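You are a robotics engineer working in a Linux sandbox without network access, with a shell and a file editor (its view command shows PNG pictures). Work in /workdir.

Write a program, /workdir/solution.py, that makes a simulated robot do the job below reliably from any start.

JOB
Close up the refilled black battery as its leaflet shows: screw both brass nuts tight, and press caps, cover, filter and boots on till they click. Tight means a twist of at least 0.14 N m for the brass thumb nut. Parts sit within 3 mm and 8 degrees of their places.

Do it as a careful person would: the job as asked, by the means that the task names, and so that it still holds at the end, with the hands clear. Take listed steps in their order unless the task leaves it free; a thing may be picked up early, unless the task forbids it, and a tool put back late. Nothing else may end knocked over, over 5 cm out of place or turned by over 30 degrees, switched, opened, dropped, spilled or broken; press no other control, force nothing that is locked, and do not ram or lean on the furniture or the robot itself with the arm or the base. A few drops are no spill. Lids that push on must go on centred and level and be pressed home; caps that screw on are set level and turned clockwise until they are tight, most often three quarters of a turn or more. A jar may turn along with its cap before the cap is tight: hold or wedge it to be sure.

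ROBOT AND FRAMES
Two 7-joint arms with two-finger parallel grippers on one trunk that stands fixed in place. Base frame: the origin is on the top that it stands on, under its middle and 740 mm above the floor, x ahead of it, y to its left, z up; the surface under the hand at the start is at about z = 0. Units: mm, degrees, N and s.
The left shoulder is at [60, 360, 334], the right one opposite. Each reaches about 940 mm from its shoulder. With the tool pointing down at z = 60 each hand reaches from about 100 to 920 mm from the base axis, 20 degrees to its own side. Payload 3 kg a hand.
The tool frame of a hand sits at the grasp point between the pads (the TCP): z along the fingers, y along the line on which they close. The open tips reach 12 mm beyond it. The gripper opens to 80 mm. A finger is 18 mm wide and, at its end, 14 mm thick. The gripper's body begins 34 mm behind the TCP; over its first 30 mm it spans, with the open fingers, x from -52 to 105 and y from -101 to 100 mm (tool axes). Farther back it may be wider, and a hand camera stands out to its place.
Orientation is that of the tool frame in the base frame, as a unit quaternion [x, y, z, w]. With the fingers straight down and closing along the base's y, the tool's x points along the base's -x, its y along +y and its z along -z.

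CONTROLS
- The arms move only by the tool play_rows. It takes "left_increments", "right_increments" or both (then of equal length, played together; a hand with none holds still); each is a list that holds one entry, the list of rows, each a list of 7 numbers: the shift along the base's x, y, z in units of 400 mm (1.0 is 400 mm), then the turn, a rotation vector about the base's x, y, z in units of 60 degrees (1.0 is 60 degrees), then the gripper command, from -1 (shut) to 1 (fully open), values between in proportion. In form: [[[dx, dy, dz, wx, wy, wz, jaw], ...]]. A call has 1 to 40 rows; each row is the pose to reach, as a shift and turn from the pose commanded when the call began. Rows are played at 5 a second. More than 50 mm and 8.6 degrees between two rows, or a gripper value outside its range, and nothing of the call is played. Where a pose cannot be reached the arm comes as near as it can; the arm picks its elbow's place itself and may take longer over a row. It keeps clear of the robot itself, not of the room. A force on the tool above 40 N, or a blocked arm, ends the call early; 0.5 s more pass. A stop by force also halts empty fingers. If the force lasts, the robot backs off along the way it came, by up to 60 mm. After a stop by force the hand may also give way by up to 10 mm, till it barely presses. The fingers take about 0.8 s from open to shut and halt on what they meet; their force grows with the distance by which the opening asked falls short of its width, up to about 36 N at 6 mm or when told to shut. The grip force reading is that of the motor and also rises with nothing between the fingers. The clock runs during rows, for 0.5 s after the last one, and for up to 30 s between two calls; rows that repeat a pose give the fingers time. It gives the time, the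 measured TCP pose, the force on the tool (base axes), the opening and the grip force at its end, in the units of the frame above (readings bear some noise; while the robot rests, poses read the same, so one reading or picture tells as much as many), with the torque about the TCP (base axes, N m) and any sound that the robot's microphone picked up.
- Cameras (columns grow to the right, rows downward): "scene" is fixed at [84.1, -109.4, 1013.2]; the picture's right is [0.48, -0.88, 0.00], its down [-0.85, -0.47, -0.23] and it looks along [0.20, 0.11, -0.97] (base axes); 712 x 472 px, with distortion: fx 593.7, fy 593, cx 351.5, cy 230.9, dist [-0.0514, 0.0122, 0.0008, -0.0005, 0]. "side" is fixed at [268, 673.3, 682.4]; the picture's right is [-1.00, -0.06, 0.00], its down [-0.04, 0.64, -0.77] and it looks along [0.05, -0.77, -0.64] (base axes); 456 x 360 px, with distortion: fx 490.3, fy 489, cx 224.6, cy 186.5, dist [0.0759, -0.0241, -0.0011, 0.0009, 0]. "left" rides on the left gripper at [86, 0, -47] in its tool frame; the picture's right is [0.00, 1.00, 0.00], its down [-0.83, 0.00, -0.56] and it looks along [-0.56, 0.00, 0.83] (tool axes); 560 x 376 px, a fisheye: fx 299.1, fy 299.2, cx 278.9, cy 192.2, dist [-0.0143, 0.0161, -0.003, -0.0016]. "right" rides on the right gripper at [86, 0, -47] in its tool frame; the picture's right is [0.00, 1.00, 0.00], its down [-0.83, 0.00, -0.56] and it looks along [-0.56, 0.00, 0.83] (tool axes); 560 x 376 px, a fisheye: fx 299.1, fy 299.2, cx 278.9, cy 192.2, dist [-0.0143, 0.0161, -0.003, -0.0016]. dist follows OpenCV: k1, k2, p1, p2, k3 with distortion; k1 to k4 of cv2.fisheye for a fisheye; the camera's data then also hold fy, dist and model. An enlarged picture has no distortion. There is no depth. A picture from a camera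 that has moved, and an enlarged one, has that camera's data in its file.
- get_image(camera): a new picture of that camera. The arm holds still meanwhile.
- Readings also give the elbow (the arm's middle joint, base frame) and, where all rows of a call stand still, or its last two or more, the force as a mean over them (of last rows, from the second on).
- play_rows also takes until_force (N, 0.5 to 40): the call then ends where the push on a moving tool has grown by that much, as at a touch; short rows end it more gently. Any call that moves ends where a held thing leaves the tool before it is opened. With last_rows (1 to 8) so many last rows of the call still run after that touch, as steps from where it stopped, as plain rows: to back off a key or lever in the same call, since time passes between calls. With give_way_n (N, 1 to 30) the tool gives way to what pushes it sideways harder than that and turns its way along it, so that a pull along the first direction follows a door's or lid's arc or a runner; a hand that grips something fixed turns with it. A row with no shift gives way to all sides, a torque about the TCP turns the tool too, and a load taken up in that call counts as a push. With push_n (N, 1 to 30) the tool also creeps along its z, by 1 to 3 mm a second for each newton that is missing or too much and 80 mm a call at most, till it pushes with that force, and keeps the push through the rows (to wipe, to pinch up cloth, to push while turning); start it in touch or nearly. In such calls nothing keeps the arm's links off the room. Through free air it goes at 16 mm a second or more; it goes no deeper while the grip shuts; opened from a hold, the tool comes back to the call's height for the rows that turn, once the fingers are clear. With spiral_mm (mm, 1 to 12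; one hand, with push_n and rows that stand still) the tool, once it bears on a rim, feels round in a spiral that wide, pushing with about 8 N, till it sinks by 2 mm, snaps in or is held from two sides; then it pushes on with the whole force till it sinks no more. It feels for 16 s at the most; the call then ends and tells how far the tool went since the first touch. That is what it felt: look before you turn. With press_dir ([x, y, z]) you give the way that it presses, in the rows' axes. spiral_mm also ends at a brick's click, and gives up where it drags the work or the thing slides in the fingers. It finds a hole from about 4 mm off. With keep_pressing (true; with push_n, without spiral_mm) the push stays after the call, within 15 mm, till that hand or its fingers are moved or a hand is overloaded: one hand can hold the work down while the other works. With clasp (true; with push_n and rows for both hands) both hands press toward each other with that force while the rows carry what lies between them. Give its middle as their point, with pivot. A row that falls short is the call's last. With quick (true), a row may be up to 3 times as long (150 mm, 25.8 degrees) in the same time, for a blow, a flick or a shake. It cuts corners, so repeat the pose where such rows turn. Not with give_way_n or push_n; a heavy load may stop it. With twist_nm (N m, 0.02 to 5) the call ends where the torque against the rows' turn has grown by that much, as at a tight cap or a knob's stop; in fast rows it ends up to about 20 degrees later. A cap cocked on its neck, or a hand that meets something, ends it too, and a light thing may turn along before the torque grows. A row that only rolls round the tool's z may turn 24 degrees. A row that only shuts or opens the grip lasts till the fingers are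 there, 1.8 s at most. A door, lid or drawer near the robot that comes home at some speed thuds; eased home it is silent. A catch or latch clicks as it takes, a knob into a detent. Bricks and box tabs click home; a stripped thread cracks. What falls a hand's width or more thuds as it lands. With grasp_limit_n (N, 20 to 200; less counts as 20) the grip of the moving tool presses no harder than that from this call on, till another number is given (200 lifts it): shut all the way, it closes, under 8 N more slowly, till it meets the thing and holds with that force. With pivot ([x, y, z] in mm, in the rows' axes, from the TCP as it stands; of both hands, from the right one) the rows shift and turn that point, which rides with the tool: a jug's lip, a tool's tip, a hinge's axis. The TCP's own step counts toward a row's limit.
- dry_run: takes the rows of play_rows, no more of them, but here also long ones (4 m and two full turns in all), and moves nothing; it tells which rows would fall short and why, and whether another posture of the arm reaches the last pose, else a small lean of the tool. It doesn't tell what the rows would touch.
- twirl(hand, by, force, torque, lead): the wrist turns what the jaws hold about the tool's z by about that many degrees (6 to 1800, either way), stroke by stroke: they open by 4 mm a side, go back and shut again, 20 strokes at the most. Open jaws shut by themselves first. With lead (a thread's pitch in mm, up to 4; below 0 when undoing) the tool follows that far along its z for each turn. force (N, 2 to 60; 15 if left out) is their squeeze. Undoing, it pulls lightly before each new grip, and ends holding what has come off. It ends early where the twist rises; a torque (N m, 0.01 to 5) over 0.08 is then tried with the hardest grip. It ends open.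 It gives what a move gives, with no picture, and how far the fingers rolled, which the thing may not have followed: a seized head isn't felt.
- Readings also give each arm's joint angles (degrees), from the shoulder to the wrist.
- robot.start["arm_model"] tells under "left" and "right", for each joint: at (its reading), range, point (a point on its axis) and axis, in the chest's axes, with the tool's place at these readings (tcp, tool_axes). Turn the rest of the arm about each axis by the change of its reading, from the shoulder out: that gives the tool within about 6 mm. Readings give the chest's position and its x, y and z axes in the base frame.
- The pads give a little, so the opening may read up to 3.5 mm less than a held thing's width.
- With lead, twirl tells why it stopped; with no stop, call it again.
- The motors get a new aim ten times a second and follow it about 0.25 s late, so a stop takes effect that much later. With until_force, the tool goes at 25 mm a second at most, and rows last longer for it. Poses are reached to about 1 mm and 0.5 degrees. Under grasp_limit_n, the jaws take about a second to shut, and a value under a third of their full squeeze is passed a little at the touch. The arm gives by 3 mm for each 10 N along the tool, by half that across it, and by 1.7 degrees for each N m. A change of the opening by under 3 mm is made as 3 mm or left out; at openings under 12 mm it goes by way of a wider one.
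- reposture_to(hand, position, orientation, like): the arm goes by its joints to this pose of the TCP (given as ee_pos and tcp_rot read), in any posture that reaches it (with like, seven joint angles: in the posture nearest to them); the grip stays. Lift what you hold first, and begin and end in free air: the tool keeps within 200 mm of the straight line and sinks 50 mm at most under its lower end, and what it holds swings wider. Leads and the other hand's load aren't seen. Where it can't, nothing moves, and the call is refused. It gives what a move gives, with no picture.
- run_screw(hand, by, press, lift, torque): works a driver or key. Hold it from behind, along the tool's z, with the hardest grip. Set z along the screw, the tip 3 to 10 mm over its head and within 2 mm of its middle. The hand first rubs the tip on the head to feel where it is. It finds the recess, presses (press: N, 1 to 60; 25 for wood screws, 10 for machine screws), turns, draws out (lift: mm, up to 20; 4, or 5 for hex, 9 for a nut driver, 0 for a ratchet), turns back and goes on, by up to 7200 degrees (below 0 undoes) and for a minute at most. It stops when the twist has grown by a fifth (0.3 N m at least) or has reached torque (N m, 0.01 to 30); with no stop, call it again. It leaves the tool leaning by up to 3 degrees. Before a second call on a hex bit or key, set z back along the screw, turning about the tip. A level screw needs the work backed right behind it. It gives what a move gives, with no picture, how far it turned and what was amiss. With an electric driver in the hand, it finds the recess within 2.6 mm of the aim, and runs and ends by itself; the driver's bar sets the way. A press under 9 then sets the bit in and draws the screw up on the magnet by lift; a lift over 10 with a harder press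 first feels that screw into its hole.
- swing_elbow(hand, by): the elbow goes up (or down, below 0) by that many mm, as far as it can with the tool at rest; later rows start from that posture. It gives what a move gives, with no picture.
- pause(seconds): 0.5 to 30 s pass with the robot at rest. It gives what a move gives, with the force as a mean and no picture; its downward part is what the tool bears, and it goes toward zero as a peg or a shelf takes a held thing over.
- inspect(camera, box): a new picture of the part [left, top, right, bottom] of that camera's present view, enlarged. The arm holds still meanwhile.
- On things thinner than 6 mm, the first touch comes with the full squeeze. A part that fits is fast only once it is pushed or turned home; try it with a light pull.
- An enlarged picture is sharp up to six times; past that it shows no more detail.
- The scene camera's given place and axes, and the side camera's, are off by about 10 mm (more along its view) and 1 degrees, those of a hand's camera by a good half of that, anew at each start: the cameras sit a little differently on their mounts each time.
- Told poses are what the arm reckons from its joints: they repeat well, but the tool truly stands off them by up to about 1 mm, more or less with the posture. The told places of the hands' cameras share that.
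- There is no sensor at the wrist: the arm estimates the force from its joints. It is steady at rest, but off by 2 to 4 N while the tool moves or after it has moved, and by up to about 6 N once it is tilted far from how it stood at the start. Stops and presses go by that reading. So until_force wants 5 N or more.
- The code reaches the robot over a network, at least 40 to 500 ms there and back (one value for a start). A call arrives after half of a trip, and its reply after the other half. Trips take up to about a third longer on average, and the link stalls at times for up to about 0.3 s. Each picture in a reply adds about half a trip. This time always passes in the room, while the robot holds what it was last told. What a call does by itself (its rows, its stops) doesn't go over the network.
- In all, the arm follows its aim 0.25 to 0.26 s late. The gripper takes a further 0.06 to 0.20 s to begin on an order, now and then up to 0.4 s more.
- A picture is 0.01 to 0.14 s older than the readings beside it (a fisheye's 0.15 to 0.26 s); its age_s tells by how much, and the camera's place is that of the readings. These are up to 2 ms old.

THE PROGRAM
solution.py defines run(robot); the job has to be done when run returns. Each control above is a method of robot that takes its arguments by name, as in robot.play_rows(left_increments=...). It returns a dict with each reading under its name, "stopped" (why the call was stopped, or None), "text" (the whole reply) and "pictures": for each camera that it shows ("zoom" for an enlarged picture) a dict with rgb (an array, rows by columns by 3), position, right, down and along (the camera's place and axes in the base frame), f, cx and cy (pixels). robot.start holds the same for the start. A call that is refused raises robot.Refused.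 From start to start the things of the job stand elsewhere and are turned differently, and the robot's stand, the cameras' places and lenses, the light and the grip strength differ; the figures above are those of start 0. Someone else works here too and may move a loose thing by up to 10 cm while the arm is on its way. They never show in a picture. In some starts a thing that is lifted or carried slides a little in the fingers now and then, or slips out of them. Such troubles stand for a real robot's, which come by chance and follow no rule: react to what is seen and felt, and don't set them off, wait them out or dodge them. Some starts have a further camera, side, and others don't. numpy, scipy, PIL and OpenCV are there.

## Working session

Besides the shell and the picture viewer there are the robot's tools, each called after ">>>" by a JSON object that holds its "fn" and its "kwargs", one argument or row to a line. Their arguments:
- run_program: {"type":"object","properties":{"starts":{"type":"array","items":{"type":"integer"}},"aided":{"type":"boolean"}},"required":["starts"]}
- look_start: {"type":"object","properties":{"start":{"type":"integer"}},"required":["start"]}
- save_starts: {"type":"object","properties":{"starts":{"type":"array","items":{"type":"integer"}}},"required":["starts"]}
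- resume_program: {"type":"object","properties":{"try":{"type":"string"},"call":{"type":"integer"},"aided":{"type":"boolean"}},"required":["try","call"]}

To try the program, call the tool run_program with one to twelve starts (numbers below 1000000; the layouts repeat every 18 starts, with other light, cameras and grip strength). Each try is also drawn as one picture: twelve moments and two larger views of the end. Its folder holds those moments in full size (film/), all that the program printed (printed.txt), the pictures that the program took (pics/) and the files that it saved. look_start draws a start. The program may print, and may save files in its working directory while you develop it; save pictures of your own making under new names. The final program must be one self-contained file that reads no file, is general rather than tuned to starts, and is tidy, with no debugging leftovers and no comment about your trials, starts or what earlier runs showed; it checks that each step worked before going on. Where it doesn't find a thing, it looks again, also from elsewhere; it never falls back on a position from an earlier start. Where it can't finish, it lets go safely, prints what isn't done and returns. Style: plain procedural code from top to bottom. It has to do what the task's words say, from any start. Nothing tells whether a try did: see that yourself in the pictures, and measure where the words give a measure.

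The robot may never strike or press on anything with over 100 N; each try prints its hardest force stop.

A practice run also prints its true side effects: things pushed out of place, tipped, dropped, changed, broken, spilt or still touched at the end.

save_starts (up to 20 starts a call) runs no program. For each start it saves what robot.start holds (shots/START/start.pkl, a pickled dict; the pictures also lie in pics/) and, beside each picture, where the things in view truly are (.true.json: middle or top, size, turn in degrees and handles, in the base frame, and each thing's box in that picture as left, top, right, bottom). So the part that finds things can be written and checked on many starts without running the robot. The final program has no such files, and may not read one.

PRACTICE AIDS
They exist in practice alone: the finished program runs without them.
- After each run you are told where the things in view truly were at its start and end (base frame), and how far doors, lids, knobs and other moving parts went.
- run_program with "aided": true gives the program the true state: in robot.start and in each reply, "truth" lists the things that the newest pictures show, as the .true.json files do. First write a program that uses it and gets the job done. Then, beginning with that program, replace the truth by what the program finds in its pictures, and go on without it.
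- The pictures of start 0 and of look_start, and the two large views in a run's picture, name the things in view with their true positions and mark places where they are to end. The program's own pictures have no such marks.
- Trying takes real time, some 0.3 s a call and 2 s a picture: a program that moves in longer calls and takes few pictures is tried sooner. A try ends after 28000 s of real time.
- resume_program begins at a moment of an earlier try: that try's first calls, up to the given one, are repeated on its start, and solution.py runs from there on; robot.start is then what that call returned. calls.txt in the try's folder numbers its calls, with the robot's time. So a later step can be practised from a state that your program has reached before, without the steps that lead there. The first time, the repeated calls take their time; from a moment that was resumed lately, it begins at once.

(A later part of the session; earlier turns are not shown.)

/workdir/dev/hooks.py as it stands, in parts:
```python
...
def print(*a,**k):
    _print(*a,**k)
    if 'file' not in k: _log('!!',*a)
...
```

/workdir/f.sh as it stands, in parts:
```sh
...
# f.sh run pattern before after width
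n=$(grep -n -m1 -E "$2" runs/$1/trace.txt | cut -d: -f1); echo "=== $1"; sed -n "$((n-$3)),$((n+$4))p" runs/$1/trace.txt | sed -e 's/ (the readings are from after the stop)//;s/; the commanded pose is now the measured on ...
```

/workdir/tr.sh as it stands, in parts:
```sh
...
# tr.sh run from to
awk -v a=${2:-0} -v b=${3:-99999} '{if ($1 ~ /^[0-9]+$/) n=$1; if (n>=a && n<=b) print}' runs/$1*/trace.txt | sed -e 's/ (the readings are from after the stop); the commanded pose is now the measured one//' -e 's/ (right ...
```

```bash
cd /workdir && cat src/00_head.py src/40_move.py src/80_run.py
```

```text
"""Close up the refilled battery in the leaflet's order: caps, cover, filter, spacers, nuts, boots.

Units are mm, degrees and N. The battery's own frame has x along its length (the red terminal
at -x), y toward the terminal row and z up from the bench.
"""
import itertools

import cv2
import numpy as np
from scipy import ndimage
from scipy.optimize import least_squares
from scipy.spatial.transform import Rotation

HANDS = {"left": 1, "right": -1}
UP = np.array([0.0, 0.0, 1.0])

# Round parts: radius and height.
ROUND = {"cap": (7.0, 11.0), "filter": (8.0, 18.0), "spacer": (7.0, 9.0), "nut": (9.0, 11.0),
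         "black boot": (13.0, 29.0), "red boot": (13.0, 29.0)}
BEVEL = {"cap": 1.0, "filter": 0.8, "spacer": 0.0, "nut": 0.4, "black boot": 1.5, "red boot": 1.5}
BORE = {"spacer": 3.8, "nut": 3.1}
MOUTH = {"cap": 5.4, "black boot": 10.1, "red boot": 10.1}  # radius of the opening in the foot
STEM = {"filter": (5.0, 8.0), "nut": (6.0, 3.0)}  # radius and height of a narrower foot
COVER = (73.5, 22.0, 15.0)  # half length, half width, height

# The battery, in its own frame.
CASE = (75.0, 43.5, 80.0)  # half length, half width, height
NECKS = [((i - 2.5) * 23.5, -18.8) for i in range(6)]
STUDS = [(-61.0, 30.25), (61.0, 30.25)]
VENT = (0.0, 31.3)
RIBS = 84.0  # the level of the ribs beside the necks

# The leaflet's steps: the part, its place, the level of its foot when home, and the level at which it enters.
STEPS = ([("cap", neck, 80.0, 87.0) for neck in NECKS]
         + [("cover", (0.0, -18.8), 80.0, 83.0), ("filter", VENT, 86.0, 94.0)]
         + [("spacer", stud, 93.5, 115.0) for stud in STUDS]
         + [("nut", stud, 102.5, 115.0) for stud in STUDS]
         + [("black boot", STUDS[1], 90.0, 113.5), ("red boot", STUDS[0], 90.0, 113.5)])

TIP = 11.8  # from the TCP to the finger tips
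CAMERA = np.array([85.9, 0.0, -46.9])  # its usual seat in the tool frame
CAMERA_LEAN = 34.25  # of its view toward the fingers


class Setback(Exception):
    """A step did not work out."""


# ---------------------------------------------------------------- moving

def command(job, control, **arguments):
    reply = getattr(job["robot"], control)(**arguments)
    job["now"].update(reply)
    for line in reply["text"].splitlines():
        if line.startswith("heard:"):
            job["clicks"] += line.count("snap") + line.count("click") - line.count("pop")
    if "hand" in arguments:
        job["aim"][arguments["hand"]] = tool_pose(job, arguments["hand"])[0]
    return reply


def tool_pose(job, hand):
    return np.array(job["now"][hand + "_ee_pos"], float), Rotation.from_quat(job["now"][hand + "_tcp_rot"]).as_matrix()


def stance_of(job, hand):
    position, rotation = tool_pose(job, hand)
    heading = np.degrees(np.arctan2(-rotation[0, 1], rotation[1, 1]))
    by_joint = bearing(hand, position) + HANDS[hand] * job["now"][hand + "_joint angles"][6]
    tilt = np.degrees(np.arctan2(rotation[2, 0], -rotation[2, 2]))
    return np.array([*position, by_joint + wrap(heading - by_joint), tilt])


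def raised(stance, by):
    return stance + [0, 0, by, 0, 0]


def at_level(stance, z):
    return raised(stance, z - stance[2])


def rows_for(job, hand, stances):
    position, rotation = job["aim"][hand], tool_pose(job, hand)[1]
    rows, before = [], np.zeros(3)
    for stance in stances:
        vector = Rotation.from_matrix(attitude(stance) @ rotation.T).as_rotvec(degrees=True)
        same_turns = [vector + laps * 360 * unit(vector) for laps in (0, -1, 1)]
        before = min(same_turns, key=lambda other: np.linalg.norm(other - before))
        rows.append([*((stance[:3] - position) / 400).tolist(), *(before / 60).tolist(), job["jaw"][hand] / 40 - 1])
    return rows


def play(job, hand, rows, **options):
    """Play rows, and keep track of the commanded position, from which the next rows count."""
    reply = command(job, "play_rows", **{hand + "_increments": [rows]}, **options)
    aim = job["aim"][hand] + 400 * np.array(rows[-1][:3])
    off = tool_pose(job, hand)[0] - aim
    job["aim"][hand] = aim + np.where(np.abs(off) < 1.2, 0.2 * any(rows[-1][:3]) * off, off)
    return reply


def stand(job, hand, rows, **options):
    return play(job, hand, [[0.0] * 6 + [job["jaw"][hand] / 40 - 1]] * rows, **options)


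def set_jaw(job, hand, opening, **options):
    job["jaw"][hand] = float(opening)
    stand(job, hand, 2, **options)
    return job["now"][hand + "_grip_width"]


def grips_something(job, hand):
    """Whether the fingers bear on a thing. On rubber their force comes and goes, so a low reading is taken twice."""
    def bearing_on():
        return job["now"][hand + "_grip_width"] > 3 and job["now"][hand + "_grip_force"] > 0.4

    if not bearing_on():
        stand(job, hand, 3)
    return bearing_on()


def check_hold(job, hand):
    if job["held"] and job["held"]["hand"] == hand and not grips_something(job, hand):
        kind, job["held"] = job["held"]["kind"], None
        job["lost near"] = tool_pose(job, hand)[0][:2]
        raise Setback(f"the {kind} slipped out of the fingers")


def spaced(job, hand, stances, step):
    """The way from the hand's stance through the given ones, in steps that a row can take."""
    fine = [np.r_[job["aim"][hand], stance_of(job, hand)[3:]]]
    for stance in stances:
        change = stance - fine[-1]
        count = int(np.ceil(max(np.linalg.norm(change[:3]) / step, np.linalg.norm(change[3:]) / 7.6, 1e-6)))
        fine += list(np.linspace(fine[-1], stance, count + 1)[1:])
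    return fine[1:]


def follow(job, hand, stances, step=42.0, **options):
    """Move through the stances. Gives True if a touch that was asked for ended the move."""
    fine = spaced(job, hand, stances + 2 * stances[-1:], step)
    while fine:
        here = stance_of(job, hand)
        if np.linalg.norm((fine[0] - here)[:3]) > 49 or np.linalg.norm(wrap((fine[0] - here)[3:])) > 8.4:
            raise Setback("the arm fell short on its way")
        some = list(itertools.takewhile(lambda stance: np.linalg.norm((stance - fine[0])[3:]) < 160, fine[:40]))
        fine = fine[len(some) - 1:] if len(some) < len(fine) else []
        stopped = play(job, hand, rows_for(job, hand, some), **options)["stopped"]
        check_hold(job, hand)
        if stopped and "left the tool" in stopped:  # said of soft parts that are still held
            passed = 1 + np.argmin(np.linalg.norm(some - stance_of(job, hand), axis=1))
            fine = spaced(job, hand, some[passed:] + fine, 1.1 * step)
        elif stopped and "until_force" in options:
            return True
        elif stopped:
            raise Setback(stopped)
    if np.linalg.norm(stance_of(job, hand)[:3] - stances[-1][:3]) > 12:
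        raise Setback("the arm fell short of its aim")
    return False


def travel(job, hand, way):
    """Follow a way through free air in stages, and lift the elbow whenever it comes near the mast."""
    def gap():
        return apart(job["now"][hand + "_elbow"], MAST)

    fine = spaced(job, hand, way, 30.0 if job["held"] else 40.0)
    while fine:
        count = max(4, int((gap() - 100) / 13))
        follow(job, hand, fine[:count])
        fine = fine[count:]
        if gap() < 185:
            command(job, "swing_elbow", hand=hand, by=150)


def in_reach(job, hand, stances):
    fine = spaced(job, hand, stances, 42.0)
    rows = rows_for(job, hand, fine[::-1 - len(fine) // 40][::-1])
    try:
        return "every row is in reach" in command(job, "dry_run", **{hand + "_increments": [rows]})["text"]
    except job["robot"].Refused:
        return False


def route(hand, start, end, heights, load, lowest):
    """Stances that lead round the shoulder, with the hand and its load above the heights: also the last, if need be."""
    share = np.linspace(0, 1, 25)[:, None]
    path = start + (end - start) * share
    ends = np.array([(np.radians(bearing(hand, stance)), apart(stance, shoulder(hand))) for stance in (start, end)])
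    angle, radius = (ends[0] + (ends[1] - ends[0]) * share).T
    if min(apart(stance, shoulder(hand)) for stance in path) < min(340, radius.min() - 5):
        path[:, :2] = shoulder(hand)[:2] + radius[:, None] * np.stack([np.cos(angle), np.sin(angle)], 1)
    levels = [stance[2] + overlap(heights, hand_points(hand, stance, load)) for stance in path]
    least = np.maximum(path[:, 2], lowest) if lowest else min(start[2], end[2])
    path[:, 2] = np.maximum(ndimage.maximum_filter1d(levels, 9) + 8, least)
    return list(path[::4]) + [raised(end, max(0, overlap(heights, hand_points(hand, end, load))))]


def load_points(kind):
    """The fingers with a part of this kind in them, or else from shut to open."""
    if not kind:
        return np.vstack([finger_points(opening) for opening in (0, 40, 80)])
    length, width, depth = (115, 23, 20) if kind == "cover" else (15, 14, 30)
    return np.vstack([finger_points(2 * width), box_points((-length, length), (-width, width), (0, depth), 12)])


def way_to(job, hand, stance, lowest=148):
    """An empty hand travels high, and a part is carried no higher than need be."""
    heights, here, kind = height_map(job), stance_of(job, hand), job["held"] and job["held"]["kind"]
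    return route(hand, here, stance, padded(heights * (heights <= UNSEEN), 20), load_points(kind),
                 0 if kind or apart(here, stance) < 20 else lowest)


def rise(job, hand, level):
    """Go straight up to a level, or as near to it as is in reach."""
    here = stance_of(job, hand)
    for z in np.arange(level, here[2], -20):
        if in_reach(job, hand, [at_level(here, z)]):
            follow(job, hand, [at_level(here, z)])
            break


def go_any_way(job, hand, stances, lowest=148):
    """Go to the first of these stances that is in reach. Gives False if none is."""
    for stance in stances:
        way = way_to(job, hand, np.array(stance, float), lowest)
        if in_reach(job, hand, way):
            follow(job, hand, way)
            return True
    return False


def lead_out(job, hand):
    """Lead the hand out into free air on its own side, by way of small steps where the arm is hemmed in."""
    side = HANDS[hand]
    for _ in range(8):
        here = stance_of(job, hand)
        headings = (15 * side, here[3] + 5 * side - bearing(hand, here), here[3])
        if go_any_way(job, hand, [[440, 400 * side, 400, heading, 0] for heading in headings]):
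            return
        steps = [[*(here[:2] + length * unit(np.array([400, y * side]) - here[:2])), min(here[2] + lift, 400),
                  here[3], share * here[4]]
                 for lift, length, share, y in itertools.product((90, 0), (90, 0), (0.4, 1), (150, -150))
                 if lift or length]
        if not go_any_way(job, hand, steps, 0):
            break
    if stance_of(job, hand)[2] < UNSEEN:
        raise Setback("the arm finds no way out")


def take_posture(job, hand, position, joints):
    """Bring the arm into a known posture. It swings wide as it does so, and therefore starts from its own side."""
    if hand in job["out"]:
        lead_out(job, hand)
    side = HANDS[hand]
    stance = np.array([position[0], side * position[1], position[2], 15 * side, 0], float)
    try:
        stopped = command(job, "reposture_to", hand=hand, position=stance[:3].tolist(), like=joints,
                          orientation=Rotation.from_matrix(attitude(stance)).as_quat().tolist())["stopped"]
    except job["robot"].Refused:
        stopped = follow(job, hand, way_to(job, hand, stance))
    job["out"].add(hand)
    check_hold(job, hand)
    if stopped and "left the tool" not in stopped:
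        raise Setback(stopped)


def park(job, hand):
    """Take an arm up and away, with the narrow side of its shoulder toward the other arm."""
    take_posture(job, hand, (506, 480, 706), [-95, 0, 80, 60, 0, 120, 0])
    job["out"].discard(hand)


def limber(job, hand):
    """Bring an arm into an easy posture for work."""
    take_posture(job, hand, (440, 400, 400), [-6, -32, 0, 140, 0, 72, 9])


def take_turn(job, hand):
    """Only one arm works over the bench at a time."""
    for other in job["out"] - {hand}:
        park(job, other)
    if hand not in job["out"]:
        limber(job, hand)


def go_first_reachable(job, options, tries=24):
    """Of options (cost, hand, stances, ...), take the cheapest that is in reach, and go to or over its first stance."""
    options = sorted((option for option in options if np.isfinite(option[0])), key=lambda option: option[0])[:400]
    failed, limbered = [], set(HANDS) - job["out"]

    def doubt(option):
        likeness = [np.linalg.norm((option[2][-1] - other[2][-1]) / [60, 60, 60, 30, 15])
                    for other in failed + job["doubted"] if other[1] == option[1]]
        return option[0] + 3 * (option[1] not in job["out"]) + 5 * np.sum(np.exp(-np.square(likeness)))

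    while options and len(failed) < tries:
        option = options.pop(int(np.argmin([doubt(option) for option in options])))
        _, hand, stances, *_ = option
        take_turn(job, hand)
        way = way_to(job, hand, stances[0])
        if in_reach(job, hand, way + stances):
            job["chosen"] = [option]
            travel(job, hand, way)
            return option
        failed.append(option)
        if hand not in limbered and (len(failed) > 5 or not options):
            limber(job, hand)
            limbered.add(hand)
            options, failed = options + failed, []
    return None


# ---------------------------------------------------------------- the job

def new_job(robot):
    """All that the program knows of the robot, the bench and the work so far."""
    xs, ys = (corner + 1 + 2 * CELL * np.arange(cells // 2) for corner, cells in zip(MAP_CORNER, MAP_CELLS))
    ground = lattice(xs, ys, [0])
    space = lattice(xs, ys, np.arange(2, UNSEEN, 10), [0]).astype(np.int16)
    behind = footprint((-120, 0), 0, 120, 800)
    job = {
        "robot": robot,
        "now": dict(robot.start),  # the latest readings
        "clicks": 0,  # heard so far
        "jaw": {hand: 80.0 for hand in HANDS},  # the openings asked for
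        "out": set(HANDS),  # the arms that are not parked
        "seats": {hand: [] for hand in HANDS},  # the told places of the hands' cameras, in the tool frame
        "mount": {},  # the errors of their mounts
        "battery": None,  # its pose
        "shifted": False,  # whether it has been pushed aside
        "things": [],  # what lies loose on the bench
        "middle": None,  # of the job's parts
        "round": 0,  # of looking: what is seen later replaces what was seen earlier
        "studied": [],  # places looked at from all sides
        "ground": ground,  # points on the bench
        "paper": np.zeros(len(ground)),  # how white each of them looked
        "unseen": space,  # points above the bench that may be taken, each with how often it seemed free
        "fixed": None,  # the heights that follow from these
        "explained": behind,  # the cells in which only known things stand
        "held": None,  # the part in the fingers
        "set on": None,  # the part that is on its place but not yet fast
        "fitted": [],  # the steps done
        "lost near": None,  # where to look first after a setback
        "chosen": [],  # the option last taken
        "doubted": [],  # those that led to setbacks in this step
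        "unfit": [],  # hands and tilts that have failed to reach this step's part or place
        "takers": list(HANDS),  # the hands that are to fit this step's part
        "used spots": [],  # where parts have been put down in this step
    }
    for x, y, length, width, _ in ROBOT:
        job["explained"] |= footprint((x, y), 0, length + 28, width and width + 28)
    job["aim"] = {hand: tool_pose(job, hand)[0] for hand in HANDS}
    job["lens"] = {hand: look(job, hand) for hand in HANDS}
    return job


def recover(job):
    """After a setback: free the hand, and look at where it happened."""
    for hand in job["out"]:
        if job["held"] and job["held"] is job["set on"]:
            let_go(job)
        rise(job, hand, 170)
    if job["held"]:
        put_down(job)
    if job["lost near"] is not None:
        look_again(job, job["lost near"])


def do_step(job, step):
    clicks = job["clicks"] + (step[0] not in BORE)
    for attempt in range(14):
        try:
            if attempt:
                recover(job)
            fit_part(job, step, clicks)
        except (Setback, job["robot"].Refused) as setback:
            print(f"{step[0]}: {setback}")
            job["doubted"] += job["chosen"]
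            continue
        job["fitted"].append(step)
        job.update({"set on": None, "lost near": None, "doubted": [], "unfit": [], "used spots": []})
        return True
    return False


def withdraw(job):
    """Put down what is still held, and take the hands away."""
    for _ in range(3):
        try:
            if job["held"]:
                recover(job)
            for hand in list(job["out"]):
                park(job, hand)
            return
        except (Setback, job["robot"].Refused) as setback:
            print(f"withdrawing: {setback}")


def get_bearings(job):
    """Find the battery and the middle of its parts."""
    for _ in range(3):
        try:
            for hand in job["out"]:
                rise(job, hand, 400)
            survey(job)
            parts = [thing["at"] for thing in job["things"] if thing["kind"]]
            if parts:
                job["middle"] = np.median(parts, 0)
                return search(job, lambda: job["battery"] is not None)
        except (Setback, job["robot"].Refused) as setback:
            print(f"looking round: {setback}")
    return False


def run(robot):
    job = new_job(robot)
    if get_bearings(job):
        for step in STEPS:
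            if not do_step(job, step):
                break
    withdraw(job)
    missing = [step[0] for step in STEPS if step not in job["fitted"]]
    print("Not done: " + ", ".join(missing) if missing else "The battery is closed up.")
```

```bash
cd /workdir && cat src/60_pick.py; cat dev/u6.py
```

```text
# ---------------------------------------------------------------- picking up and putting down

# How far above a part's foot the finger tips take it.
TIP_LEVEL = {"cap": 2.8, "filter": 10.0, "spacer": 2.0, "nut": 2.5, "black boot": 14.0, "red boot": 14.0, "cover": 6.0}
SOFT_GRIP = {"cap": 12.3, "black boot": 22.0, "red boot": 22.0}  # openings that leave rubber parts round
TILTS = (0, 10, -10, 20, -18, -26, 30, 40, 48, 54)
ASIDES = (0, -0.5, 0.5, -1, 1)  # as shares of what the jaws can span
SHIFT = 45.0  # how far the battery may be pushed
TIPPING = (-26, 50)  # a fallen part is taken at the first tilt and let go at the second


def open_width(kind):
    return 2 * (COVER[1] if kind == "cover" else ROUND[kind][0]) + 9


def below_tcp(tilt):
    """How far the finger tips' lowest corner is below the TCP."""
    return TIP * np.cos(np.radians(tilt)) + 8 * abs(np.sin(np.radians(tilt)))


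def lowest_level(tilt):
    """The level of the TCP at which the hand's body nearly touches the bench."""
    return 3.0 - np.min(BODY @ attitude([0, 0, 0, 0, tilt])[2])


def grip_stance(hand, thing, at, heading, tilt):
    """The stance in which the pads close on a thing at this place. A lying part is taken toward its top."""
    kind, lean = thing["kind"], thing.get("lean", 0)
    z = (TIP_LEVEL[kind] if lean == 0 else min(TIP_LEVEL[kind] / 2, 4) + 0.7) + below_tcp(tilt)
    ahead = np.interp(abs(tilt), (0, 25, 48, 54), (0, 1.0, 3.0, 4.5)) * np.sign(tilt)
    if lean == 90 and tips_up(thing, heading, tilt):
        ahead = ROUND[kind][1] / 2 - TIP_LEVEL[kind] - 9.0
    x, y, _ = [at[0], at[1], 0] + turn("z", heading) @ (ahead, 0, 0)
    return np.array([x, y, max(z, lowest_level(tilt)), wrist_heading(hand, at, heading), tilt])


def upright_tilt(thing, heading, tilt):
    """The tilt of the hand at which a thing gripped like this would be upright."""
    lean = thing.get("lean", 0)
    return tilt + (-lean if lean == 90 and abs(wrap(heading - thing["heading"])) > 90 else lean)


def by_its_ends(thing, heading):
    return thing.get("lean") == 90 and abs(wrap(heading - thing["heading"], 180)) > 45


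def tips_up(thing, heading, tilt):
    """Whether a fallen part, gripped like this, comes a quarter turn nearer to upright as the hand tilts over."""
    return tilt == TIPPING[0] and upright_tilt(thing, heading, tilt) > TIPPING[1] and not by_its_ends(thing, heading)


def grip_options(thing, maps, hands, tilts, asides=(0,)):
    """Ways to take a thing: cost, hand, the stances above it and at it, and the thing.

    A hand that stands aside opens wider, and one finger draws the thing to the middle as it closes.
    """
    if thing["kind"] == "cover":
        along = turn("z", thing["heading"])[:2, 0]
        holds = [(thing["at"] + shift * along, thing["heading"] + half, abs(shift) / 8)
                 for shift in range(-36, 37, 9) for half in (0, 180)]
    elif thing.get("lean") == 90:
        holds = [(thing["at"], thing["heading"] + quarter + skew, abs(skew) / 3)
                 for quarter in (0, 90, 180, 270) for skew in (0, -10, 10, -20, 20)]
    else:
        holds = [(thing["at"], heading, 0) for heading in range(0, 360, 6)]
    options = []
    for aside in np.array(asides) * (80 - open_width(thing["kind"])) / 2:
        fingers = finger_points(open_width(thing["kind"]) + 2 * abs(aside))
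        if aside:
            fingers = np.vstack([fingers, finger_points(open_width(thing["kind"]))])
        for hand, tilt, (at, heading, cost) in itertools.product(hands, tilts, holds):
            stance = grip_stance(hand, thing, at + aside * turn("z", heading)[:2, 1], heading, tilt)
            cost += strain(hand, stance) + abs(tilt) / 8 + abs(aside) / 8
            if cost < 30:
                cost += crowding(maps, hand, stance, fingers) - 15 * tips_up(thing, heading, tilt)
                options.append((cost, hand, [raised(stance, 70), stance], thing))
    return [option for option in options if np.isfinite(option[0])]


def forget(job, thing):
    job["things"] = [other for other in job["things"] if other is not thing]


def sight(job, hand, thing, disturbed=False):
    """A thing's place, measured afresh from close by. One that has been disturbed may rest otherwise than it seemed."""
    kind, middle = thing["kind"], [*thing["at"], thing_block(thing)[2] / 2]
    if kind == "cover":
        seen = fit_cover(look_at(job, hand, middle, 110), thing["at"], thing["heading"])
    else:
        poses = all_poses(kind, thing["at"], thing["heading"]) if disturbed else [thing]
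        seen = best_pose(look_at(job, hand, middle, 42), poses, resting(thing)[1])
    if seen["score"] < 0.4:
        forget(job, thing)
        job["lost near"] = thing["at"]
        raise Setback(f"the {kind} is no longer where it was seen")
    if kind != "cover" and resting(seen)[1] @ resting(thing)[1] < 0.8:
        thing.update(seen)
        raise Setback(f"the {kind} rests otherwise than it seemed from afar")
    return seen


def lower(job, hand, stance):
    """Go down to a stance, ready to stop at a touch; the last bit takes out what the arm is off by."""
    for aim, step in ((raised(stance, 9), 5.0), (stance, 3.0)):
        if follow(job, hand, [aim], step, until_force=9) and stance_of(job, hand)[2] > stance[2] + 2.5:
            job["lost near"] = stance[:2]
            raise Setback("the hand met something on its way down")


def measure_hold(job):
    """See that the part is upright in the fingers, and how far it has slid in them."""
    held = job["held"]
    hand, kind = held["hand"], held["kind"]
    length, _, height = thing_block(held)
    position, rotation = tool_pose(job, hand)
    upright = attitude([0, 0, 0, 0, held["tilt"]]).T
    view = from_tool(look_at(job, hand, position + rotation @ held["foot"] + height / 2 * UP, length + 17))
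    if kind == "cover":
        edges = cover_edges(view, held["foot"], upright)
    else:
        edges = part_edges(view, kind, held["foot"], upright[:, 2])
        if kind in SOFT_GRIP:
            edges[:, [1, 4]] *= min(1, (job["now"][hand + "_grip_width"] + 0.3) / (2 * length))
    shift, score = max((fit_along(view, edges, upright.T[1:], (1.0, span)) for span in (1.0, 3.5, 7.0)),
                       key=lambda fit: fit[1] - 0.03 * np.linalg.norm(fit[0]))
    if score < 0.4:
        raise Setback(f"the {kind} sits askew in the fingers")
    held["foot"] = held["foot"] + shift * [1, 0, 1]


def close_jaw(job, hand, opening):
    """Grip a thing, and once more a little tighter if it is soft and the grip is weak. Gives the width."""
    width = set_jaw(job, hand, opening)
    if opening and job["now"][hand + "_grip_force"] < 2.3:
        set_jaw(job, hand, opening + 6)
        width = set_jaw(job, hand, opening - 0.9)
    return width


def pick_up(job, option):
    """From the stance above a thing: look, go down, grip it and lift it."""
    _, hand, (above, stance, *_), thing = option
    kind, before, heading = thing["kind"], thing["at"], thing.get("heading", 0)
    set_jaw(job, hand, 80 if kind == "cover" else open_width(kind))
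    if kind != "cover" and stance_of(job, hand)[2] > above[2] + 15:
        lower(job, hand, above)
    heights = padded(height_map(job, [thing]), 5)
    if in_sight(heights, stance_of(job, hand), [*before, 4]):
        thing.update(sight(job, hand, thing, "lean" in thing))
    turned = thing.get("heading", 0) - heading
    stance = np.r_[thing["at"] + turn("z", turned)[:2, :2] @ (stance[:2] - before), stance[2:] + [0, turned, 0]]
    opening = min(80, open_width(kind) + 2 * abs((stance[:2] - thing["at"]) @ attitude(stance)[:2, 1]))
    if abs(opening - job["jaw"][hand]) > 3:
        set_jaw(job, hand, opening)
    lower(job, hand, stance)
    visible = kind != "cover" and stance[4] >= 0 and in_sight(heights, stance, [*thing["at"], 4])
    if visible and apart(sight(job, hand, thing)["at"], thing["at"]) > 4:
        job["lost near"] = thing["at"]
        raise Setback(f"the {kind} has moved")
    position, rotation = tool_pose(job, hand)
    width = close_jaw(job, hand, 0 if by_its_ends(thing, stance[3]) else SOFT_GRIP.get(kind, 0))
    forget(job, thing)
    if width > open_width(kind) - 5 or not grips_something(job, hand):
        set_jaw(job, hand, open_width(kind))
        job["lost near"] = thing["at"]
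        raise Setback(f"the fingers did not close on the {kind}")
    foot = [*thing["at"], 0] if kind == "cover" else resting(thing)[0]
    job["held"] = {"hand": hand, "kind": kind, "foot": (foot - position) @ rotation * [1, 0, 1],
                   "tilt": upright_tilt(thing, *stance[3:]), "across": by_its_ends(thing, stance[3]),
                   "release": TIPPING[1] if tips_up(thing, *stance[3:]) else stance[4]}
    follow(job, hand, [raised(stance, 12), raised(stance, 40)], 15.0)


def holding_stance(held, foot, heading):
    """The stance for letting go of the held part with its foot at a point."""
    stance = np.array([0, 0, 0, heading, held["release"]], float)
    stance[:3] = foot - attitude(stance) @ held["foot"]
    return stance


def let_go(job, opening=None):
    held, job["held"] = job["held"], None
    set_jaw(job, held["hand"], opening or open_width(held["kind"]), grasp_limit_n=200)


def free_spots(job, hand, heights, keep_clear):
    """Spots on the bench with room around them, near the hand and within easy reach, each with its cost."""
    spots = lattice(range(160, 461, 15), job["middle"][1] + np.arange(-270, 271, 15))
    free, roomy = (sample(ndimage.distance_transform_edt(heights <= low) * CELL, map_cells(spots)) for low in (0, 35))
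    here = stance_of(job, hand)
    costs = [apart(spot, here) / 100 + max(0, 55 - gap) / 4 + max(0, 120 - room) / 12
             + min(strain(other, np.array([*spot, 20, bearing(other, spot), 0])) for other in job["takers"])
             + sum(max(0, 50 - apart(spot, used)) / 10 for used in job["used spots"])
             + strain(hand, np.array([*spot, 20, bearing(hand, spot), 0])) / 2
             + (max(0, 160 - apart(spot, keep_clear)) / 5 if keep_clear is not None else 0)
             if gap > 28 else np.inf for spot, gap, room in zip(spots, free, roomy)]
    return [(spots[index], costs[index]) for index in np.argsort(costs)[:80:2]]


def put_down(job, keep_clear=None):
    """Leave the held part on a free spot, from which it can be taken straight from above or tipped up further."""
    held = job["held"]
    hand, kind, lean = held["hand"], held["kind"], held["tilt"] - held["release"]
    length, width, height = thing_block(held)
    level = length * abs(np.sin(np.radians(lean))) + max(0, -height * np.cos(np.radians(lean)))
    heights = height_map(job)
    maps, fingers, here = padded_maps(heights), finger_points(open_width(kind)), stance_of(job, hand)
    options = []
    for (spot, cost), heading in itertools.product(free_spots(job, hand, heights, keep_clear), range(0, 360, 15)):
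        stance = holding_stance(held, [*spot, level], wrist_heading(hand, spot, heading))
        stance[2] = max(stance[2], below_tcp(stance[4]) + 1.5, lowest_level(stance[4]))
        thing = {"kind": kind, "at": spot, "lean": abs(90 * round(lean / 90)), "score": 0.0,
                 "heading": heading + 180 * (lean < -45) + 90 * held["across"], "round": job["round"]}
        cost += strain(hand, stance) + 2 * crowding(maps, hand, stance, fingers) + abs(stance[3] - here[3]) / 90
        if np.isfinite(cost) and not maps[5][footprint(spot, heading, length, width)].any():
            if thing["lean"] == 90:
                cost += min((option[0] for option in grip_options(thing, maps, HANDS, TIPPING[:1])), default=30)
            options.append((cost, hand, [raised(stance, 35), stance], thing))
    chosen = go_first_reachable(job, options, 40)
    if not chosen:
        raise Setback(f"there is no free spot for the {kind}")
    _, _, (above, stance), thing = chosen
    follow(job, hand, [raised(stance, 8)], 5.0, until_force=8)
    follow(job, hand, [stance], 0.8, until_force=6)
    let_go(job)
    stand(job, hand, 8)
    job["things"].append(thing)
    job["used spots"].append(thing["at"])
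    rise(job, hand, above[2] + 45)
    look_again(job, thing["at"])


def fitters(job):
    """The hands that can work on the battery with ease, or else the better one."""
    def worst(hand):
        corners = on_battery(job["battery"], lattice((-60, 60), (-19, 30), [105]))
        return max(strain(hand, np.array([*corner, bearing(hand, corner), 0])) for corner in corners)

    return [hand for hand in HANDS if worst(hand) < 3] or [min(HANDS, key=worst)]


def slide_cover(job, cover):
    """Slide the cover, with the finger tips on its top, to where the hand has room to grip it."""
    heights = height_map(job, [cover])
    maps, fingers = padded_maps(heights), finger_points(40)
    outline = box_points((-COVER[0], COVER[0]), (-COVER[1], COVER[1]), (0.5, 1))
    moves = lattice(range(-160, 161, 20), range(-200, 201, 20), (0, -25, 25, -50, 50))
    options = []
    for move in sorted(moves, key=np.linalg.norm)[1:]:
        path = [*cover["at"], cover["heading"]] + move * np.linspace(0, 1, 12)[:, None]
        if any(overlap(maps[5], outline @ turn("z", heading).T + [x, y, 0]) > 0 for x, y, heading in path[:0:-1]):
            continue
        grips = grip_options({"kind": "cover", "at": path[-1, :2], "heading": path[-1, 2]}, maps, fitters(job), [0])
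        for hand, quarter in itertools.product(HANDS, (-90, 90)) if grips else ():
            across = wrist_heading(hand, cover["at"], cover["heading"] + quarter) - cover["heading"]
            stances = [np.array([x, y, COVER[2] + TIP, heading + across, 0]) for x, y, heading in path]
            cost = max(crowding(maps, hand, stance, fingers) + strain(hand, stance) for stance in stances)
            cost += np.linalg.norm(move) / 40 + 2 * min(grip[0] for grip in grips)
            if np.isfinite(cost):
                options.append((cost, hand, [raised(stances[0], 70), stances[0], stances[-1]]))
        if len(options) > 60:
            break
    chosen = go_first_reachable(job, options)
    if not chosen:
        return False
    _, hand, (above, start, end) = chosen
    set_jaw(job, hand, 40)
    lower(job, hand, raised(start, 4))
    follow(job, hand, [raised(start, -4)], 0.5, until_force=5)
    levels = stance_of(job, hand)[2] - np.linspace(0.5, 3, 6)
    follow(job, hand, [at_level(start, level) for level in levels] + [at_level(end, levels[-1])], 8.0)
    rise(job, hand, above[2])
    look_again(job, end)
    return True


def ways_to_take(job, things, hands=tuple(HANDS), tilts=TILTS, limit=np.inf, asides=(0,)):
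    options = [grip_options(thing, padded_maps(height_map(job, [thing])), hands, tilts, asides) for thing in things]
    return [option for option in itertools.chain(*options) if option[0] < limit]


def move_part(job, options, keep_clear=None):
    """Take a part in one of the given ways and leave it on a better spot. Gives False if none is in reach."""
    chosen = go_first_reachable(job, options, 40)
    if chosen:
        pick_up(job, chosen)
        put_down(job, keep_clear)
    return bool(chosen)


def move_neighbour(job, thing):
    """Move a part away from the thing, if other parts are what keeps the hand from it."""
    def distance(other):
        return apart(other["at"], thing["at"])

    def free_without(others):
        return grip_options(thing, padded_maps(height_map(job, [thing, *others])), HANDS, TILTS, ASIDES)

    near = [other for other in job["things"] if other is not thing and other["kind"] and distance(other) < 150]
    blockers = ([other for other in near if free_without([other])] or near) if free_without(near) else []
    return any(move_part(job, ways_to_take(job, [other], asides=ASIDES), thing["at"])
               for other in sorted(blockers, key=distance))


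def push_battery(job, moved):
    """Push the battery to a pose beside its own, with the finger tips low on a wall so that it does not tip."""
    pose, fingers, maps = job["battery"], finger_points(44), padded_maps(height_map(job))
    way = unit((moved - pose)[:3])
    wall = on_battery(pose, -way @ turn("z", pose[3]) * CASE)
    options = []
    for hand, tilt, level in itertools.product(HANDS, (30, 40, 20), (30, 40, 50)):
        heading = wrist_heading(hand, wall, np.degrees(np.arctan2(-way[1], -way[0])))
        touch = holding_stance({"foot": (9, 0, TIP), "release": tilt}, wall + level * UP, heading)
        start, end = touch - [*(8 * way), 0, 0], touch + [*(moved - pose), 0]
        cost = strain(hand, start) + crowding(maps, hand, start, fingers) + crowding(maps, hand, touch, fingers[:0])
        options.append((cost + level / 4, hand, [raised(start, 70), start, end]))
    chosen = go_first_reachable(job, options)
    if chosen:
        _, hand, (above, start, end) = chosen
        set_jaw(job, hand, 44)
        lower(job, hand, start)
        job.update({"shifted": True, "battery": moved, "lost near": moved[:2]})
        follow(job, hand, [end, end - [*(12 * way), 0, 0]], 2.0)
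        rise(job, hand, above[2])
        look_again(job, moved)
    return bool(chosen)


def shift_battery(job, thing):
    """Once, the battery may go a little aside to let a hand get at a part. Parts in its way are moved first."""
    pose, fixtures, plans = job["battery"], height_map({**job, "battery": None}, job["things"]), []
    parts = [other for other in job["things"] if other["kind"] and apart(other["at"], pose) < 220]
    for quarter in () if job["shifted"] else (0, 90, 180, 270):
        moved = pose + [*(SHIFT * turn("z", pose[3] + quarter)[:, 0]), 0]
        ground = footprint(moved, pose[3], CASE[0] + 6, CASE[1] + 6)
        after = {**job, "battery": moved}
        if not fixtures[footprint(moved, pose[3], *HALO)].any() and ways_to_take(after, [thing], asides=ASIDES):
            under = [footprint(part["at"], part.get("heading", 0), *thing_block(part)[:2])[ground].any()
                     for part in parts]
            cost = sum(5 if hit else min((option[0] for option in ways_to_take(after, [part])), default=40)
                       for part, hit in zip(parts, under))
            plans.append((cost, moved, list(itertools.compress(parts, under))))
    return any(move_part(job, ways_to_take(job, in_the_way), moved) if in_the_way else push_battery(job, moved)
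               for _, moved, in_the_way in sorted(plans, key=lambda plan: plan[0]))


def fetch(job, kind, hands, tilt):
    """End up holding a part upright in one of the hands at this tilt. One fallen or hemmed in is moved first."""
    job["takers"] = hands
    for _ in range(9):
        things = search(job, lambda: loose(job, kind))
        if not things:
            raise Setback(f"no {kind} is to be seen")
        upright = [thing for thing in things if not thing.get("lean")]
        chosen = go_first_reachable(job, ways_to_take(job, upright, hands, [tilt], 14))
        if chosen:
            return pick_up(job, chosen)
        if not (move_part(job, ways_to_take(job, things, limit=11)) or study(job, things[0])
                or (kind == "cover" and slide_cover(job, things[0]))
                or move_part(job, ways_to_take(job, things, asides=ASIDES))
                or move_neighbour(job, things[0]) or shift_battery(job, things[0])):
            forget(job, things[0])
            break
    job["unfit"] += [(hand, tilt) for hand in hands]
    raise Setback(f"no hand can get at the {kind}")
import glob,re,sys,collections
import numpy as np
R=[]
for f in sorted(sum((glob.glob(f'/workdir/runs/{p}*/trace.txt') for p in sys.argv[1:]),[])):
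    kind=None; cur=None
    for l in open(f):
        if l.startswith('  sight '): kind=l[8:l.index('[')-1]
        m=re.match(r'(\d+) ([\d.]+) (\S*) (\S*) ([lr]) \[([^\]]*)\] F \[([^\]]*)\] Tz \S+ w (\S+) (\S+)',l)
        if m and m[3].startswith('pick_up') and eval(m[6])[2]<32 and cur is None and float(m[8])<26:
            cur=[f.split('/')[-2],kind,m[5],float(m[8]),float(m[9]),0,'left the tool' in l]; R.append(cur)
        if cur and 'slipped out' in l: cur[5]=1; cur=None
        if (m and m[3].startswith('let_go')) or l.startswith('!!'): cur=None
for kind in('cap','boot'):
    A=[r for r in R if r[1] and kind in r[1]]
    for lo,hi in((0,1.5),(1.5,2.2),(2.2,3.2),(3.2,4.2),(4.2,6),(6,10),(10,99)):
        B=[r for r in A if lo<=r[4]<hi]
        if B: print(kind,lo,hi,len(B),'slips',sum(r[5] for r in B),'w',np.percentile([r[3] for r in B],[0,50,100]))
for run in('035_start100','035_start76','035_start107'): print([(r[2],r[3],r[4],r[5]) for r in R if r[0]==run and r[1]=='cap'])
```

```bash
cd /workdir && cat > dev/u6.py <<'E'
import glob,re,sys,collections
import numpy as np
R=[]
for f in sorted(sum((glob.glob(f'/workdir/runs/{p}*/trace.txt') for p in sys.argv[1:]),[])):
    kind=None; cur=None; last=None; n=0
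    for l in open(f):
        if l.startswith('  sight '): kind=l[8:l.index('[')-1]
        m=re.match(r'(\d+) ([\d.]+) (\S*) (\S*) ([lr]) \[([^\]]*)\] F \[([^\]]*)\] Tz \S+ w (\S+) (\S+)',l)
        if m and m[3].startswith('close_jaw'):
            last=m; n+=1
        elif m and last is not None:
            cur=[f.split('/')[-2],kind,last[5],float(last[8]),float(last[9]),0,n,int(last[1]),float(m[9])]; R.append(cur); last=None; n=0
        if cur and 'slipped out' in l: cur[5]=1; cur=None
        if (m and m[3].startswith('let_go')) or l.startswith('!!'): cur=None
for kind in('cap','boot'):
    A=[r for r in R if r[1] and kind in r[1]]
    for lo,hi in((0,1.5),(1.5,2.2),(2.2,3.2),(3.2,4.2),(4.2,6),(6,10),(10,99)):
        B=[r for r in A if lo<=r[4]<hi]
        if B: print(kind,lo,hi,len(B),'slips',sum(r[5] for r in B),'regrips',sum(r[6]>1 for r in B),'w',np.percentile([r[3] for r in B],[0,50,100]))
print(collections.Counter((r[1],r[5]) for r in R))
for r in R:
    if r[5]: print(r)
E
python3 dev/u6.py 037; grep -n '^!!' runs/037_start114/trace.txt | cut -c1-100 | head -20; cat dev/hooks.py
```

```text
cap 0 1.5 2 slips 0 regrips 2 w [11.3 12.9 14.5]
cap 2.2 3.2 47 slips 4 regrips 1 w [ 9.  12.8 13.2]
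cap 3.2 4.2 22 slips 1 regrips 4 w [11.6 12.7 12.9]
cap 4.2 6 15 slips 1 regrips 4 w [11.2 11.8 12.3]
cap 6 10 3 slips 0 regrips 1 w [11.1 11.8 13.2]
cap 10 99 2 slips 0 regrips 2 w [8.6 8.7 8.8]
boot 2.2 3.2 9 slips 1 regrips 0 w [21.4 22.6 22.9]
boot 3.2 4.2 11 slips 1 regrips 0 w [18.2 22.5 22.7]
boot 4.2 6 6 slips 0 regrips 1 w [20.2  21.25 21.4 ]
boot 6 10 2 slips 0 regrips 1 w [20.1  20.65 21.2 ]
boot 10 99 2 slips 1 regrips 0 w [17.4 17.5 17.6]
Counter({('cap', 0): 85, ('nut', 0): 25, ('spacer', 0): 23, ('black boot', 0): 15, ('red boot', 0): 12, ('filter', 0): 11, ('cover', 0): 10, ('cap', 1): 6, ('black boot', 1): 2, ('red boot', 1): 1, ('nut', 1): 1})
['037_start106', 'cap', 'l', 12.9, 2.4, 1, 1, 134, 2.3]
['037_start109', 'red boot', 'r', 17.6, 18.3, 1, 1, 719, 0.0]
['037_start111', 'black boot', 'l', 21.4, 2.5, 1, 1, 663, 0.0]
['037_start114', 'cap', 'r', 12.0, 4.1, 1, 3, 72, 4.1]
['037_start114', 'cap', 'r', 12.6, 2.6, 1, 1, 153, 2.2]
['037_start114', 'cap', 'r', 12.9, 3.0, 1, 1, 316, 2.7]
['037_start114', 'cap', 'r', 11.7, 4.5, 1, 3, 364, 5.1]
['037_start126', 'cap', 'r', 12.5, 2.7, 1, 1, 249, 3.2]
['037_start126', 'nut', 'l', 16.7, 39.4, 1, 1, 576, 27.9]
['037_start126', 'black boot', 'r', 18.2, 3.4, 1, 1, 890, 0.1]
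51:!! cap: the cap slipped out of the fingers
128:!! cap: the cap slipped out of the fingers
283:!! cap: the cap slipped out of the fingers
326:!! cap: the cap slipped out of the fingers
390:!! cap: no cap is to be seen
454:!! cap: no cap is to be seen
518:!! cap: no cap is to be seen
654:!! cap: no cap is to be seen
719:!! cap: no cap is to be seen
783:!! cap: no cap is to be seen
847:!! cap: no cap is to be seen
910:!! cap: no cap is to be seen
974:!! cap: no cap is to be seen
1041:!! cap: no cap is to be seen
1105:!! cap: no cap is to be seen
1169:!! cap: no cap is to be seen
1173:!! Not done: cap, cover, filter, spacer, spacer, nut, nut, black boot, red boot

# ---- development hooks
import pickle as _pk, sys as _sys, time as _time
np.set_printoptions(suppress=True,precision=2,linewidth=200,legacy='1.25')
_F=[None]; _V=[]; _N=[0]
def _log(*a):
    if _F[0] is None: _F[0]=open('trace.txt','w')
    print(*a,file=_F[0],flush=True)
def _who(n=3):
    f=_sys._getframe(2); out=[]
    while f and len(out)<n:
        if f.f_code.co_name not in('command','play','stand','look','look_at','w','_call','follow','<lambda>','<listcomp>','go_first_reachable','set_jaw','rise','fit_part','do_step','run','<module>','<genexpr>','_run_code','_run_module_as_main'): out.append(f.f_code.co_name)
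        f=f.f_back
    return '<'.join(out[:2])
class _R:
    def __init__(s,r): s._r=r; s.start=r.start; s.Refused=r.Refused
    def __getattr__(s,n):
        def _call(**k):
            try: r=getattr(s._r,n)(**k)
            except s.Refused as e: _log('REFUSED',n,_who(),e); raise
            _N[0]+=1
            h=k.get('hand') or ('left' if 'left_increments' in k else 'right')
            ex=' | '.join(l[:200] for l in r['text'].split('\n') if not l.startswith(('left_','right_','chest','t:','left joints','right joints','stops so')))
            ex=ex.replace('the force on the tool changed by as much as was asked','TOUCH').replace("; the commanded pose now lies on the row's line, as far along as the tool got",'')
            if n=='dry_run':
                if 'every row' not in ex: _log(_N[0],'  dry',h[0],ex[28:])
            elif h+'_ee_pos' not in r:
                if 'heard' in ex: _log(_N[0],n,ex)
            else:
                o={a:b for a,b in k.items() if a in('push_n','spiral_mm','twist_nm','by')}
                _log(_N[0],r['t'],_who(),'' if n=='play_rows' else n,h[0],r[h+'_ee_pos'],'F',r[h+'_ft_force'],'Tz',r[h+'_ft_torque'][2],'w',r[h+'_grip_width'],r[h+'_grip_force'],o or '',ex)
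            if 'truth' in r and n in('inspect','get_image'): s.truth=r['truth']
            return r
        return _call
def _wrap(name,after):
    f=globals()[name]
    def w(*a,**k):
        r=f(*a,**k)
        try: after(r,*a)
        except Exception as e: _log('hook',name,e)
        return r
    globals()[name]=w
def _keep(r,job,hand,*a):
    _V.append({**{k:v for k,v in r.items() if k!='rgb'},'png':cv2.imencode('.jpg',r['rgb'],[cv2.IMWRITE_JPEG_QUALITY,93])[1],'n':_N[0],'tool':tool_pose(job,hand),'who':_who(),'hand':hand,'held':job['held'] and dict(job['held']),'battery':job['battery'],'fitted':list(job['fitted']),'truth':job['robot'].__dict__.get('truth'),'width':job['now'][hand+'_grip_width'],'things':[dict(t) for t in job['things']]})
_wrap('look',_keep)
_wrap('fit_mount',lambda r,*a:_log('  mount',r[0].round(2),round(r[1],2)))
_wrap('fit_battery',lambda r,*a:_log('  battery',r[0].round(2),round(r[1],2),len(a[2])))
_wrap('sight',lambda r,j,h,t,*a:_log('  sight',t['kind'],r['at'].round(1),round(r['score'],2)))
_wrap('go_first_reachable',lambda r,j,*a:_log('  chose',r and (round(r[0],1),r[1],r[2][-1].round(0).tolist(),[round(x) for x in j['now'][r[1]+'_joint angles']])))
_wrap('survey',lambda r,j:_log('  things',[(t['kind'],*t['at'].round().tolist()) for t in j['things']]))
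_wrap('do_step',lambda r,j,s:_log('== STEP',s[0],r,j['clicks']))
_wrap('fit_along',lambda r,*a:_who().split('<')[0] in('measure_hold','seen_above_home') and _log('  ',_who(),r[0].round(1),round(r[1],2)))
_run=run; _J=[]
_wrap('new_job',lambda r,*a:_J.append(r))
_print=print
def print(*a,**k):
    _print(*a,**k)
    if 'file' not in k: _log('!!',*a)
def run(robot):
    try: _run(_R(robot))
    except Exception as e:
        import traceback; _log(traceback.format_exc()); print('CRASH',repr(e)[:150])
    finally:
        _pk.dump(_V,open('views.pkl','wb'))
        if _J: _pk.dump({k:v for k,v in _J[0].items() if k not in('robot','ground')},open('job.pkl','wb'))
        _log('cpu',_time.process_time())
```

```bash
cd /workdir && for n in 51 128 283 326; do sed -n "$((n-12)),$((n))p" runs/037_start114/trace.txt | sed -e 's/ (the readings are from after the stop)//;s/; the commanded pose is now the measured one//' -e 's/ (right hand)//;s/ (left hand)//;s/, /,/g' -e 's/Tz [-0-9.]* //' | cut -c1-190; echo; done
```

```text
  chose (0.0,'right',[260.0,229.0,15.0,114.0,0.0],[38,40,35,109,-34,42,-22])
65 82.8 pick_up<fetch  r [259.6,229.3,84.3] F [-1.6,0.4,1.4] w 23.4 0.0  
  sight cap [259.2 229.8] 0.93
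67 86.7 lower<pick_up  r [258.9,230.1,23.7] F [-0.1,0.2,2.4] w 23.4 0.0  
68 88.5 lower<pick_up  r [259.4,230.0,15.0] F [0.3,0.0,1.8] w 23.4 0.0  
  sight cap [259.  230.2] 0.95
70 90.0 close_jaw<pick_up  r [259.4,230.0,15.0] F [0.3,0.1,1.9] w 12.9 2.2  
71 91.3 close_jaw<pick_up  r [259.4,230.0,14.9] F [0.3,0.1,1.8] w 18.0 0.0  
72 92.7 close_jaw<pick_up  r [259.4,230.0,15.0] F [0.2,0.1,2.0] w 12.0 4.1  
73 94.3 pick_up<fetch  r [259.5,229.8,54.5] F [-1.4,0.0,0.2] w 12.0 4.1  
75 95.6 travel<go_over_seat  r [262.1,222.7,85.1] F [-1.0,0.4,1.8] w 10.8 0.2  stopped in row 3: the held thing left the tool
76 96.8 grips_something<check_hold  r [262.0,222.5,84.9] F [-0.7,0.0,1.6] w 10.8 0.0  
!! cap: the cap slipped out of the fingers

== STEP cap True 2
147 209.6 travel<fetch  r [257.2,187.9,84.4] F [0.4,-1.6,2.5] w 0.0 27.4  
  chose (0.2,'right',[258.0,188.0,15.0,144.0,0.0],[29,37,41,118,-39,40,-48])
148 211.0 pick_up<fetch  r [257.2,187.9,84.4] F [0.4,-1.5,2.6] w 23.1 0.0  
  sight cap [257.3 188.2] 0.93
150 214.9 lower<pick_up  r [257.6,188.5,23.9] F [-0.8,-1.0,3.3] w 23.1 0.0  
151 216.8 lower<pick_up  r [257.4,188.6,14.6] F [-0.1,-0.7,1.3] w 23.1 0.1  
  sight cap [257.4 188.4] 0.91
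153 218.3 close_jaw<pick_up  r [257.4,188.6,14.6] F [0.0,-0.3,1.2] w 12.6 2.6  
154 219.9 pick_up<fetch  r [257.4,188.1,54.1] F [-0.3,-0.9,1.0] w 12.6 2.2  
156 222.5 travel<go_over_seat  r [307.9,76.3,162.2] F [-0.2,-0.2,2.7] w 12.0 0.0  heard: thud | stopped in row 10: the held thing left the tool
157 223.8 grips_something<check_hold  r [307.8,76.5,162.3] F [0.0,-0.2,2.7] w 12.0 0.1  
!! cap: the cap slipped out of the fingers

== STEP cap True 5
  chose None
311 500.2 travel<move_part  r [414.3,-18.1,87.0] F [-0.5,-1.1,2.5] w 0.0 27.9  
  chose (4.3,'right',[414.0,-18.0,17.0,12.0,30.0],[27,28,13,118,9,61,22])
312 501.4 pick_up<move_part  r [414.3,-18.1,87.0] F [-0.5,-1.1,2.5] w 23.1 0.1  
  sight cap [413.2 -18.7] 0.82
314 505.3 lower<pick_up  r [414.3,-19.0,26.2] F [-1.2,-0.8,3.3] w 23.1 0.1  
315 507.2 lower<pick_up  r [414.9,-18.3,16.7] F [-0.8,-0.6,2.5] w 23.1 0.0  
316 508.4 close_jaw<pick_up  r [415.0,-18.3,16.6] F [-1.1,-1.0,1.8] w 12.9 3.0  
317 510.1 pick_up<move_part  r [414.7,-18.1,57.2] F [-0.5,-1.0,0.7] w 12.9 2.7  
319 512.4 travel<put_down  r [415.4,-78.0,116.2] F [-1.7,0.4,1.1] w 12.0 0.0  heard: thud | stopped in row 5: the held thing left the tool
320 513.6 grips_something<check_hold  r [415.5,-78.1,116.2] F [-1.6,0.2,1.2] w 12.0 0.0  
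!! cap: the cap slipped out of the fingers

356 578.1 pick_up<move_part  r [293.2,201.2,167.5] F [-1.5,-0.5,2.1] w 23.1 0.2  
357 582.2 lower<pick_up  r [293.3,201.5,95.5] F [-2.4,-0.7,1.9] w 23.1 0.1  
358 584.0 lower<pick_up  r [293.4,201.3,86.0] F [-0.8,-0.7,0.8] w 23.1 0.0  
  sight cap [294.9 202.1] 0.84
360 589.9 lower<pick_up  r [293.8,201.4,25.2] F [-0.9,-0.2,2.2] w 23.1 0.0  
361 591.5 lower<pick_up  r [293.9,201.9,16.1] F [-0.9,0.1,1.9] w 23.1 0.1  
362 592.7 close_jaw<pick_up  r [293.9,201.9,16.1] F [-1.7,0.2,1.8] w 12.9 2.2  
363 594.0 close_jaw<pick_up  r [293.9,201.9,16.1] F [-1.7,0.2,1.8] w 18.9 0.0  
364 595.4 close_jaw<pick_up  r [293.9,201.9,16.0] F [-1.8,0.3,1.8] w 11.7 4.5  
365 597.0 pick_up<move_part  r [293.9,201.7,55.9] F [-0.7,-0.4,-0.2] w 11.7 5.1  
367 601.9 travel<put_down  r [280.6,198.4,177.9] F [-1.4,-0.8,0.8] w 11.7 0.1  heard: thud | stopped in row 8: the held thing left the tool
368 603.2 grips_something<check_hold  r [280.7,198.4,177.8] F [-1.4,-0.7,0.8] w 11.7 0.0  heard: thud,thud,thud,thud
!! cap: the cap slipped out of the fingers
```

```bash
cd /workdir && ls runs/037_start114 runs/037_start114/film | head -30
```

```text
runs/037_start114:
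calls.txt
film
film.png
job.pkl
pics
printed.txt
solution.py
trace.txt
views.pkl

runs/037_start114/film:
00_0s.png
01_54s.png
02_134s.png
03_210s.png
04_412s.png
05_632s.png
06_873s.png
07_1081s.png
08_1484s.png
09_1831s.png
10_2370s.png
11_2544s.png
```

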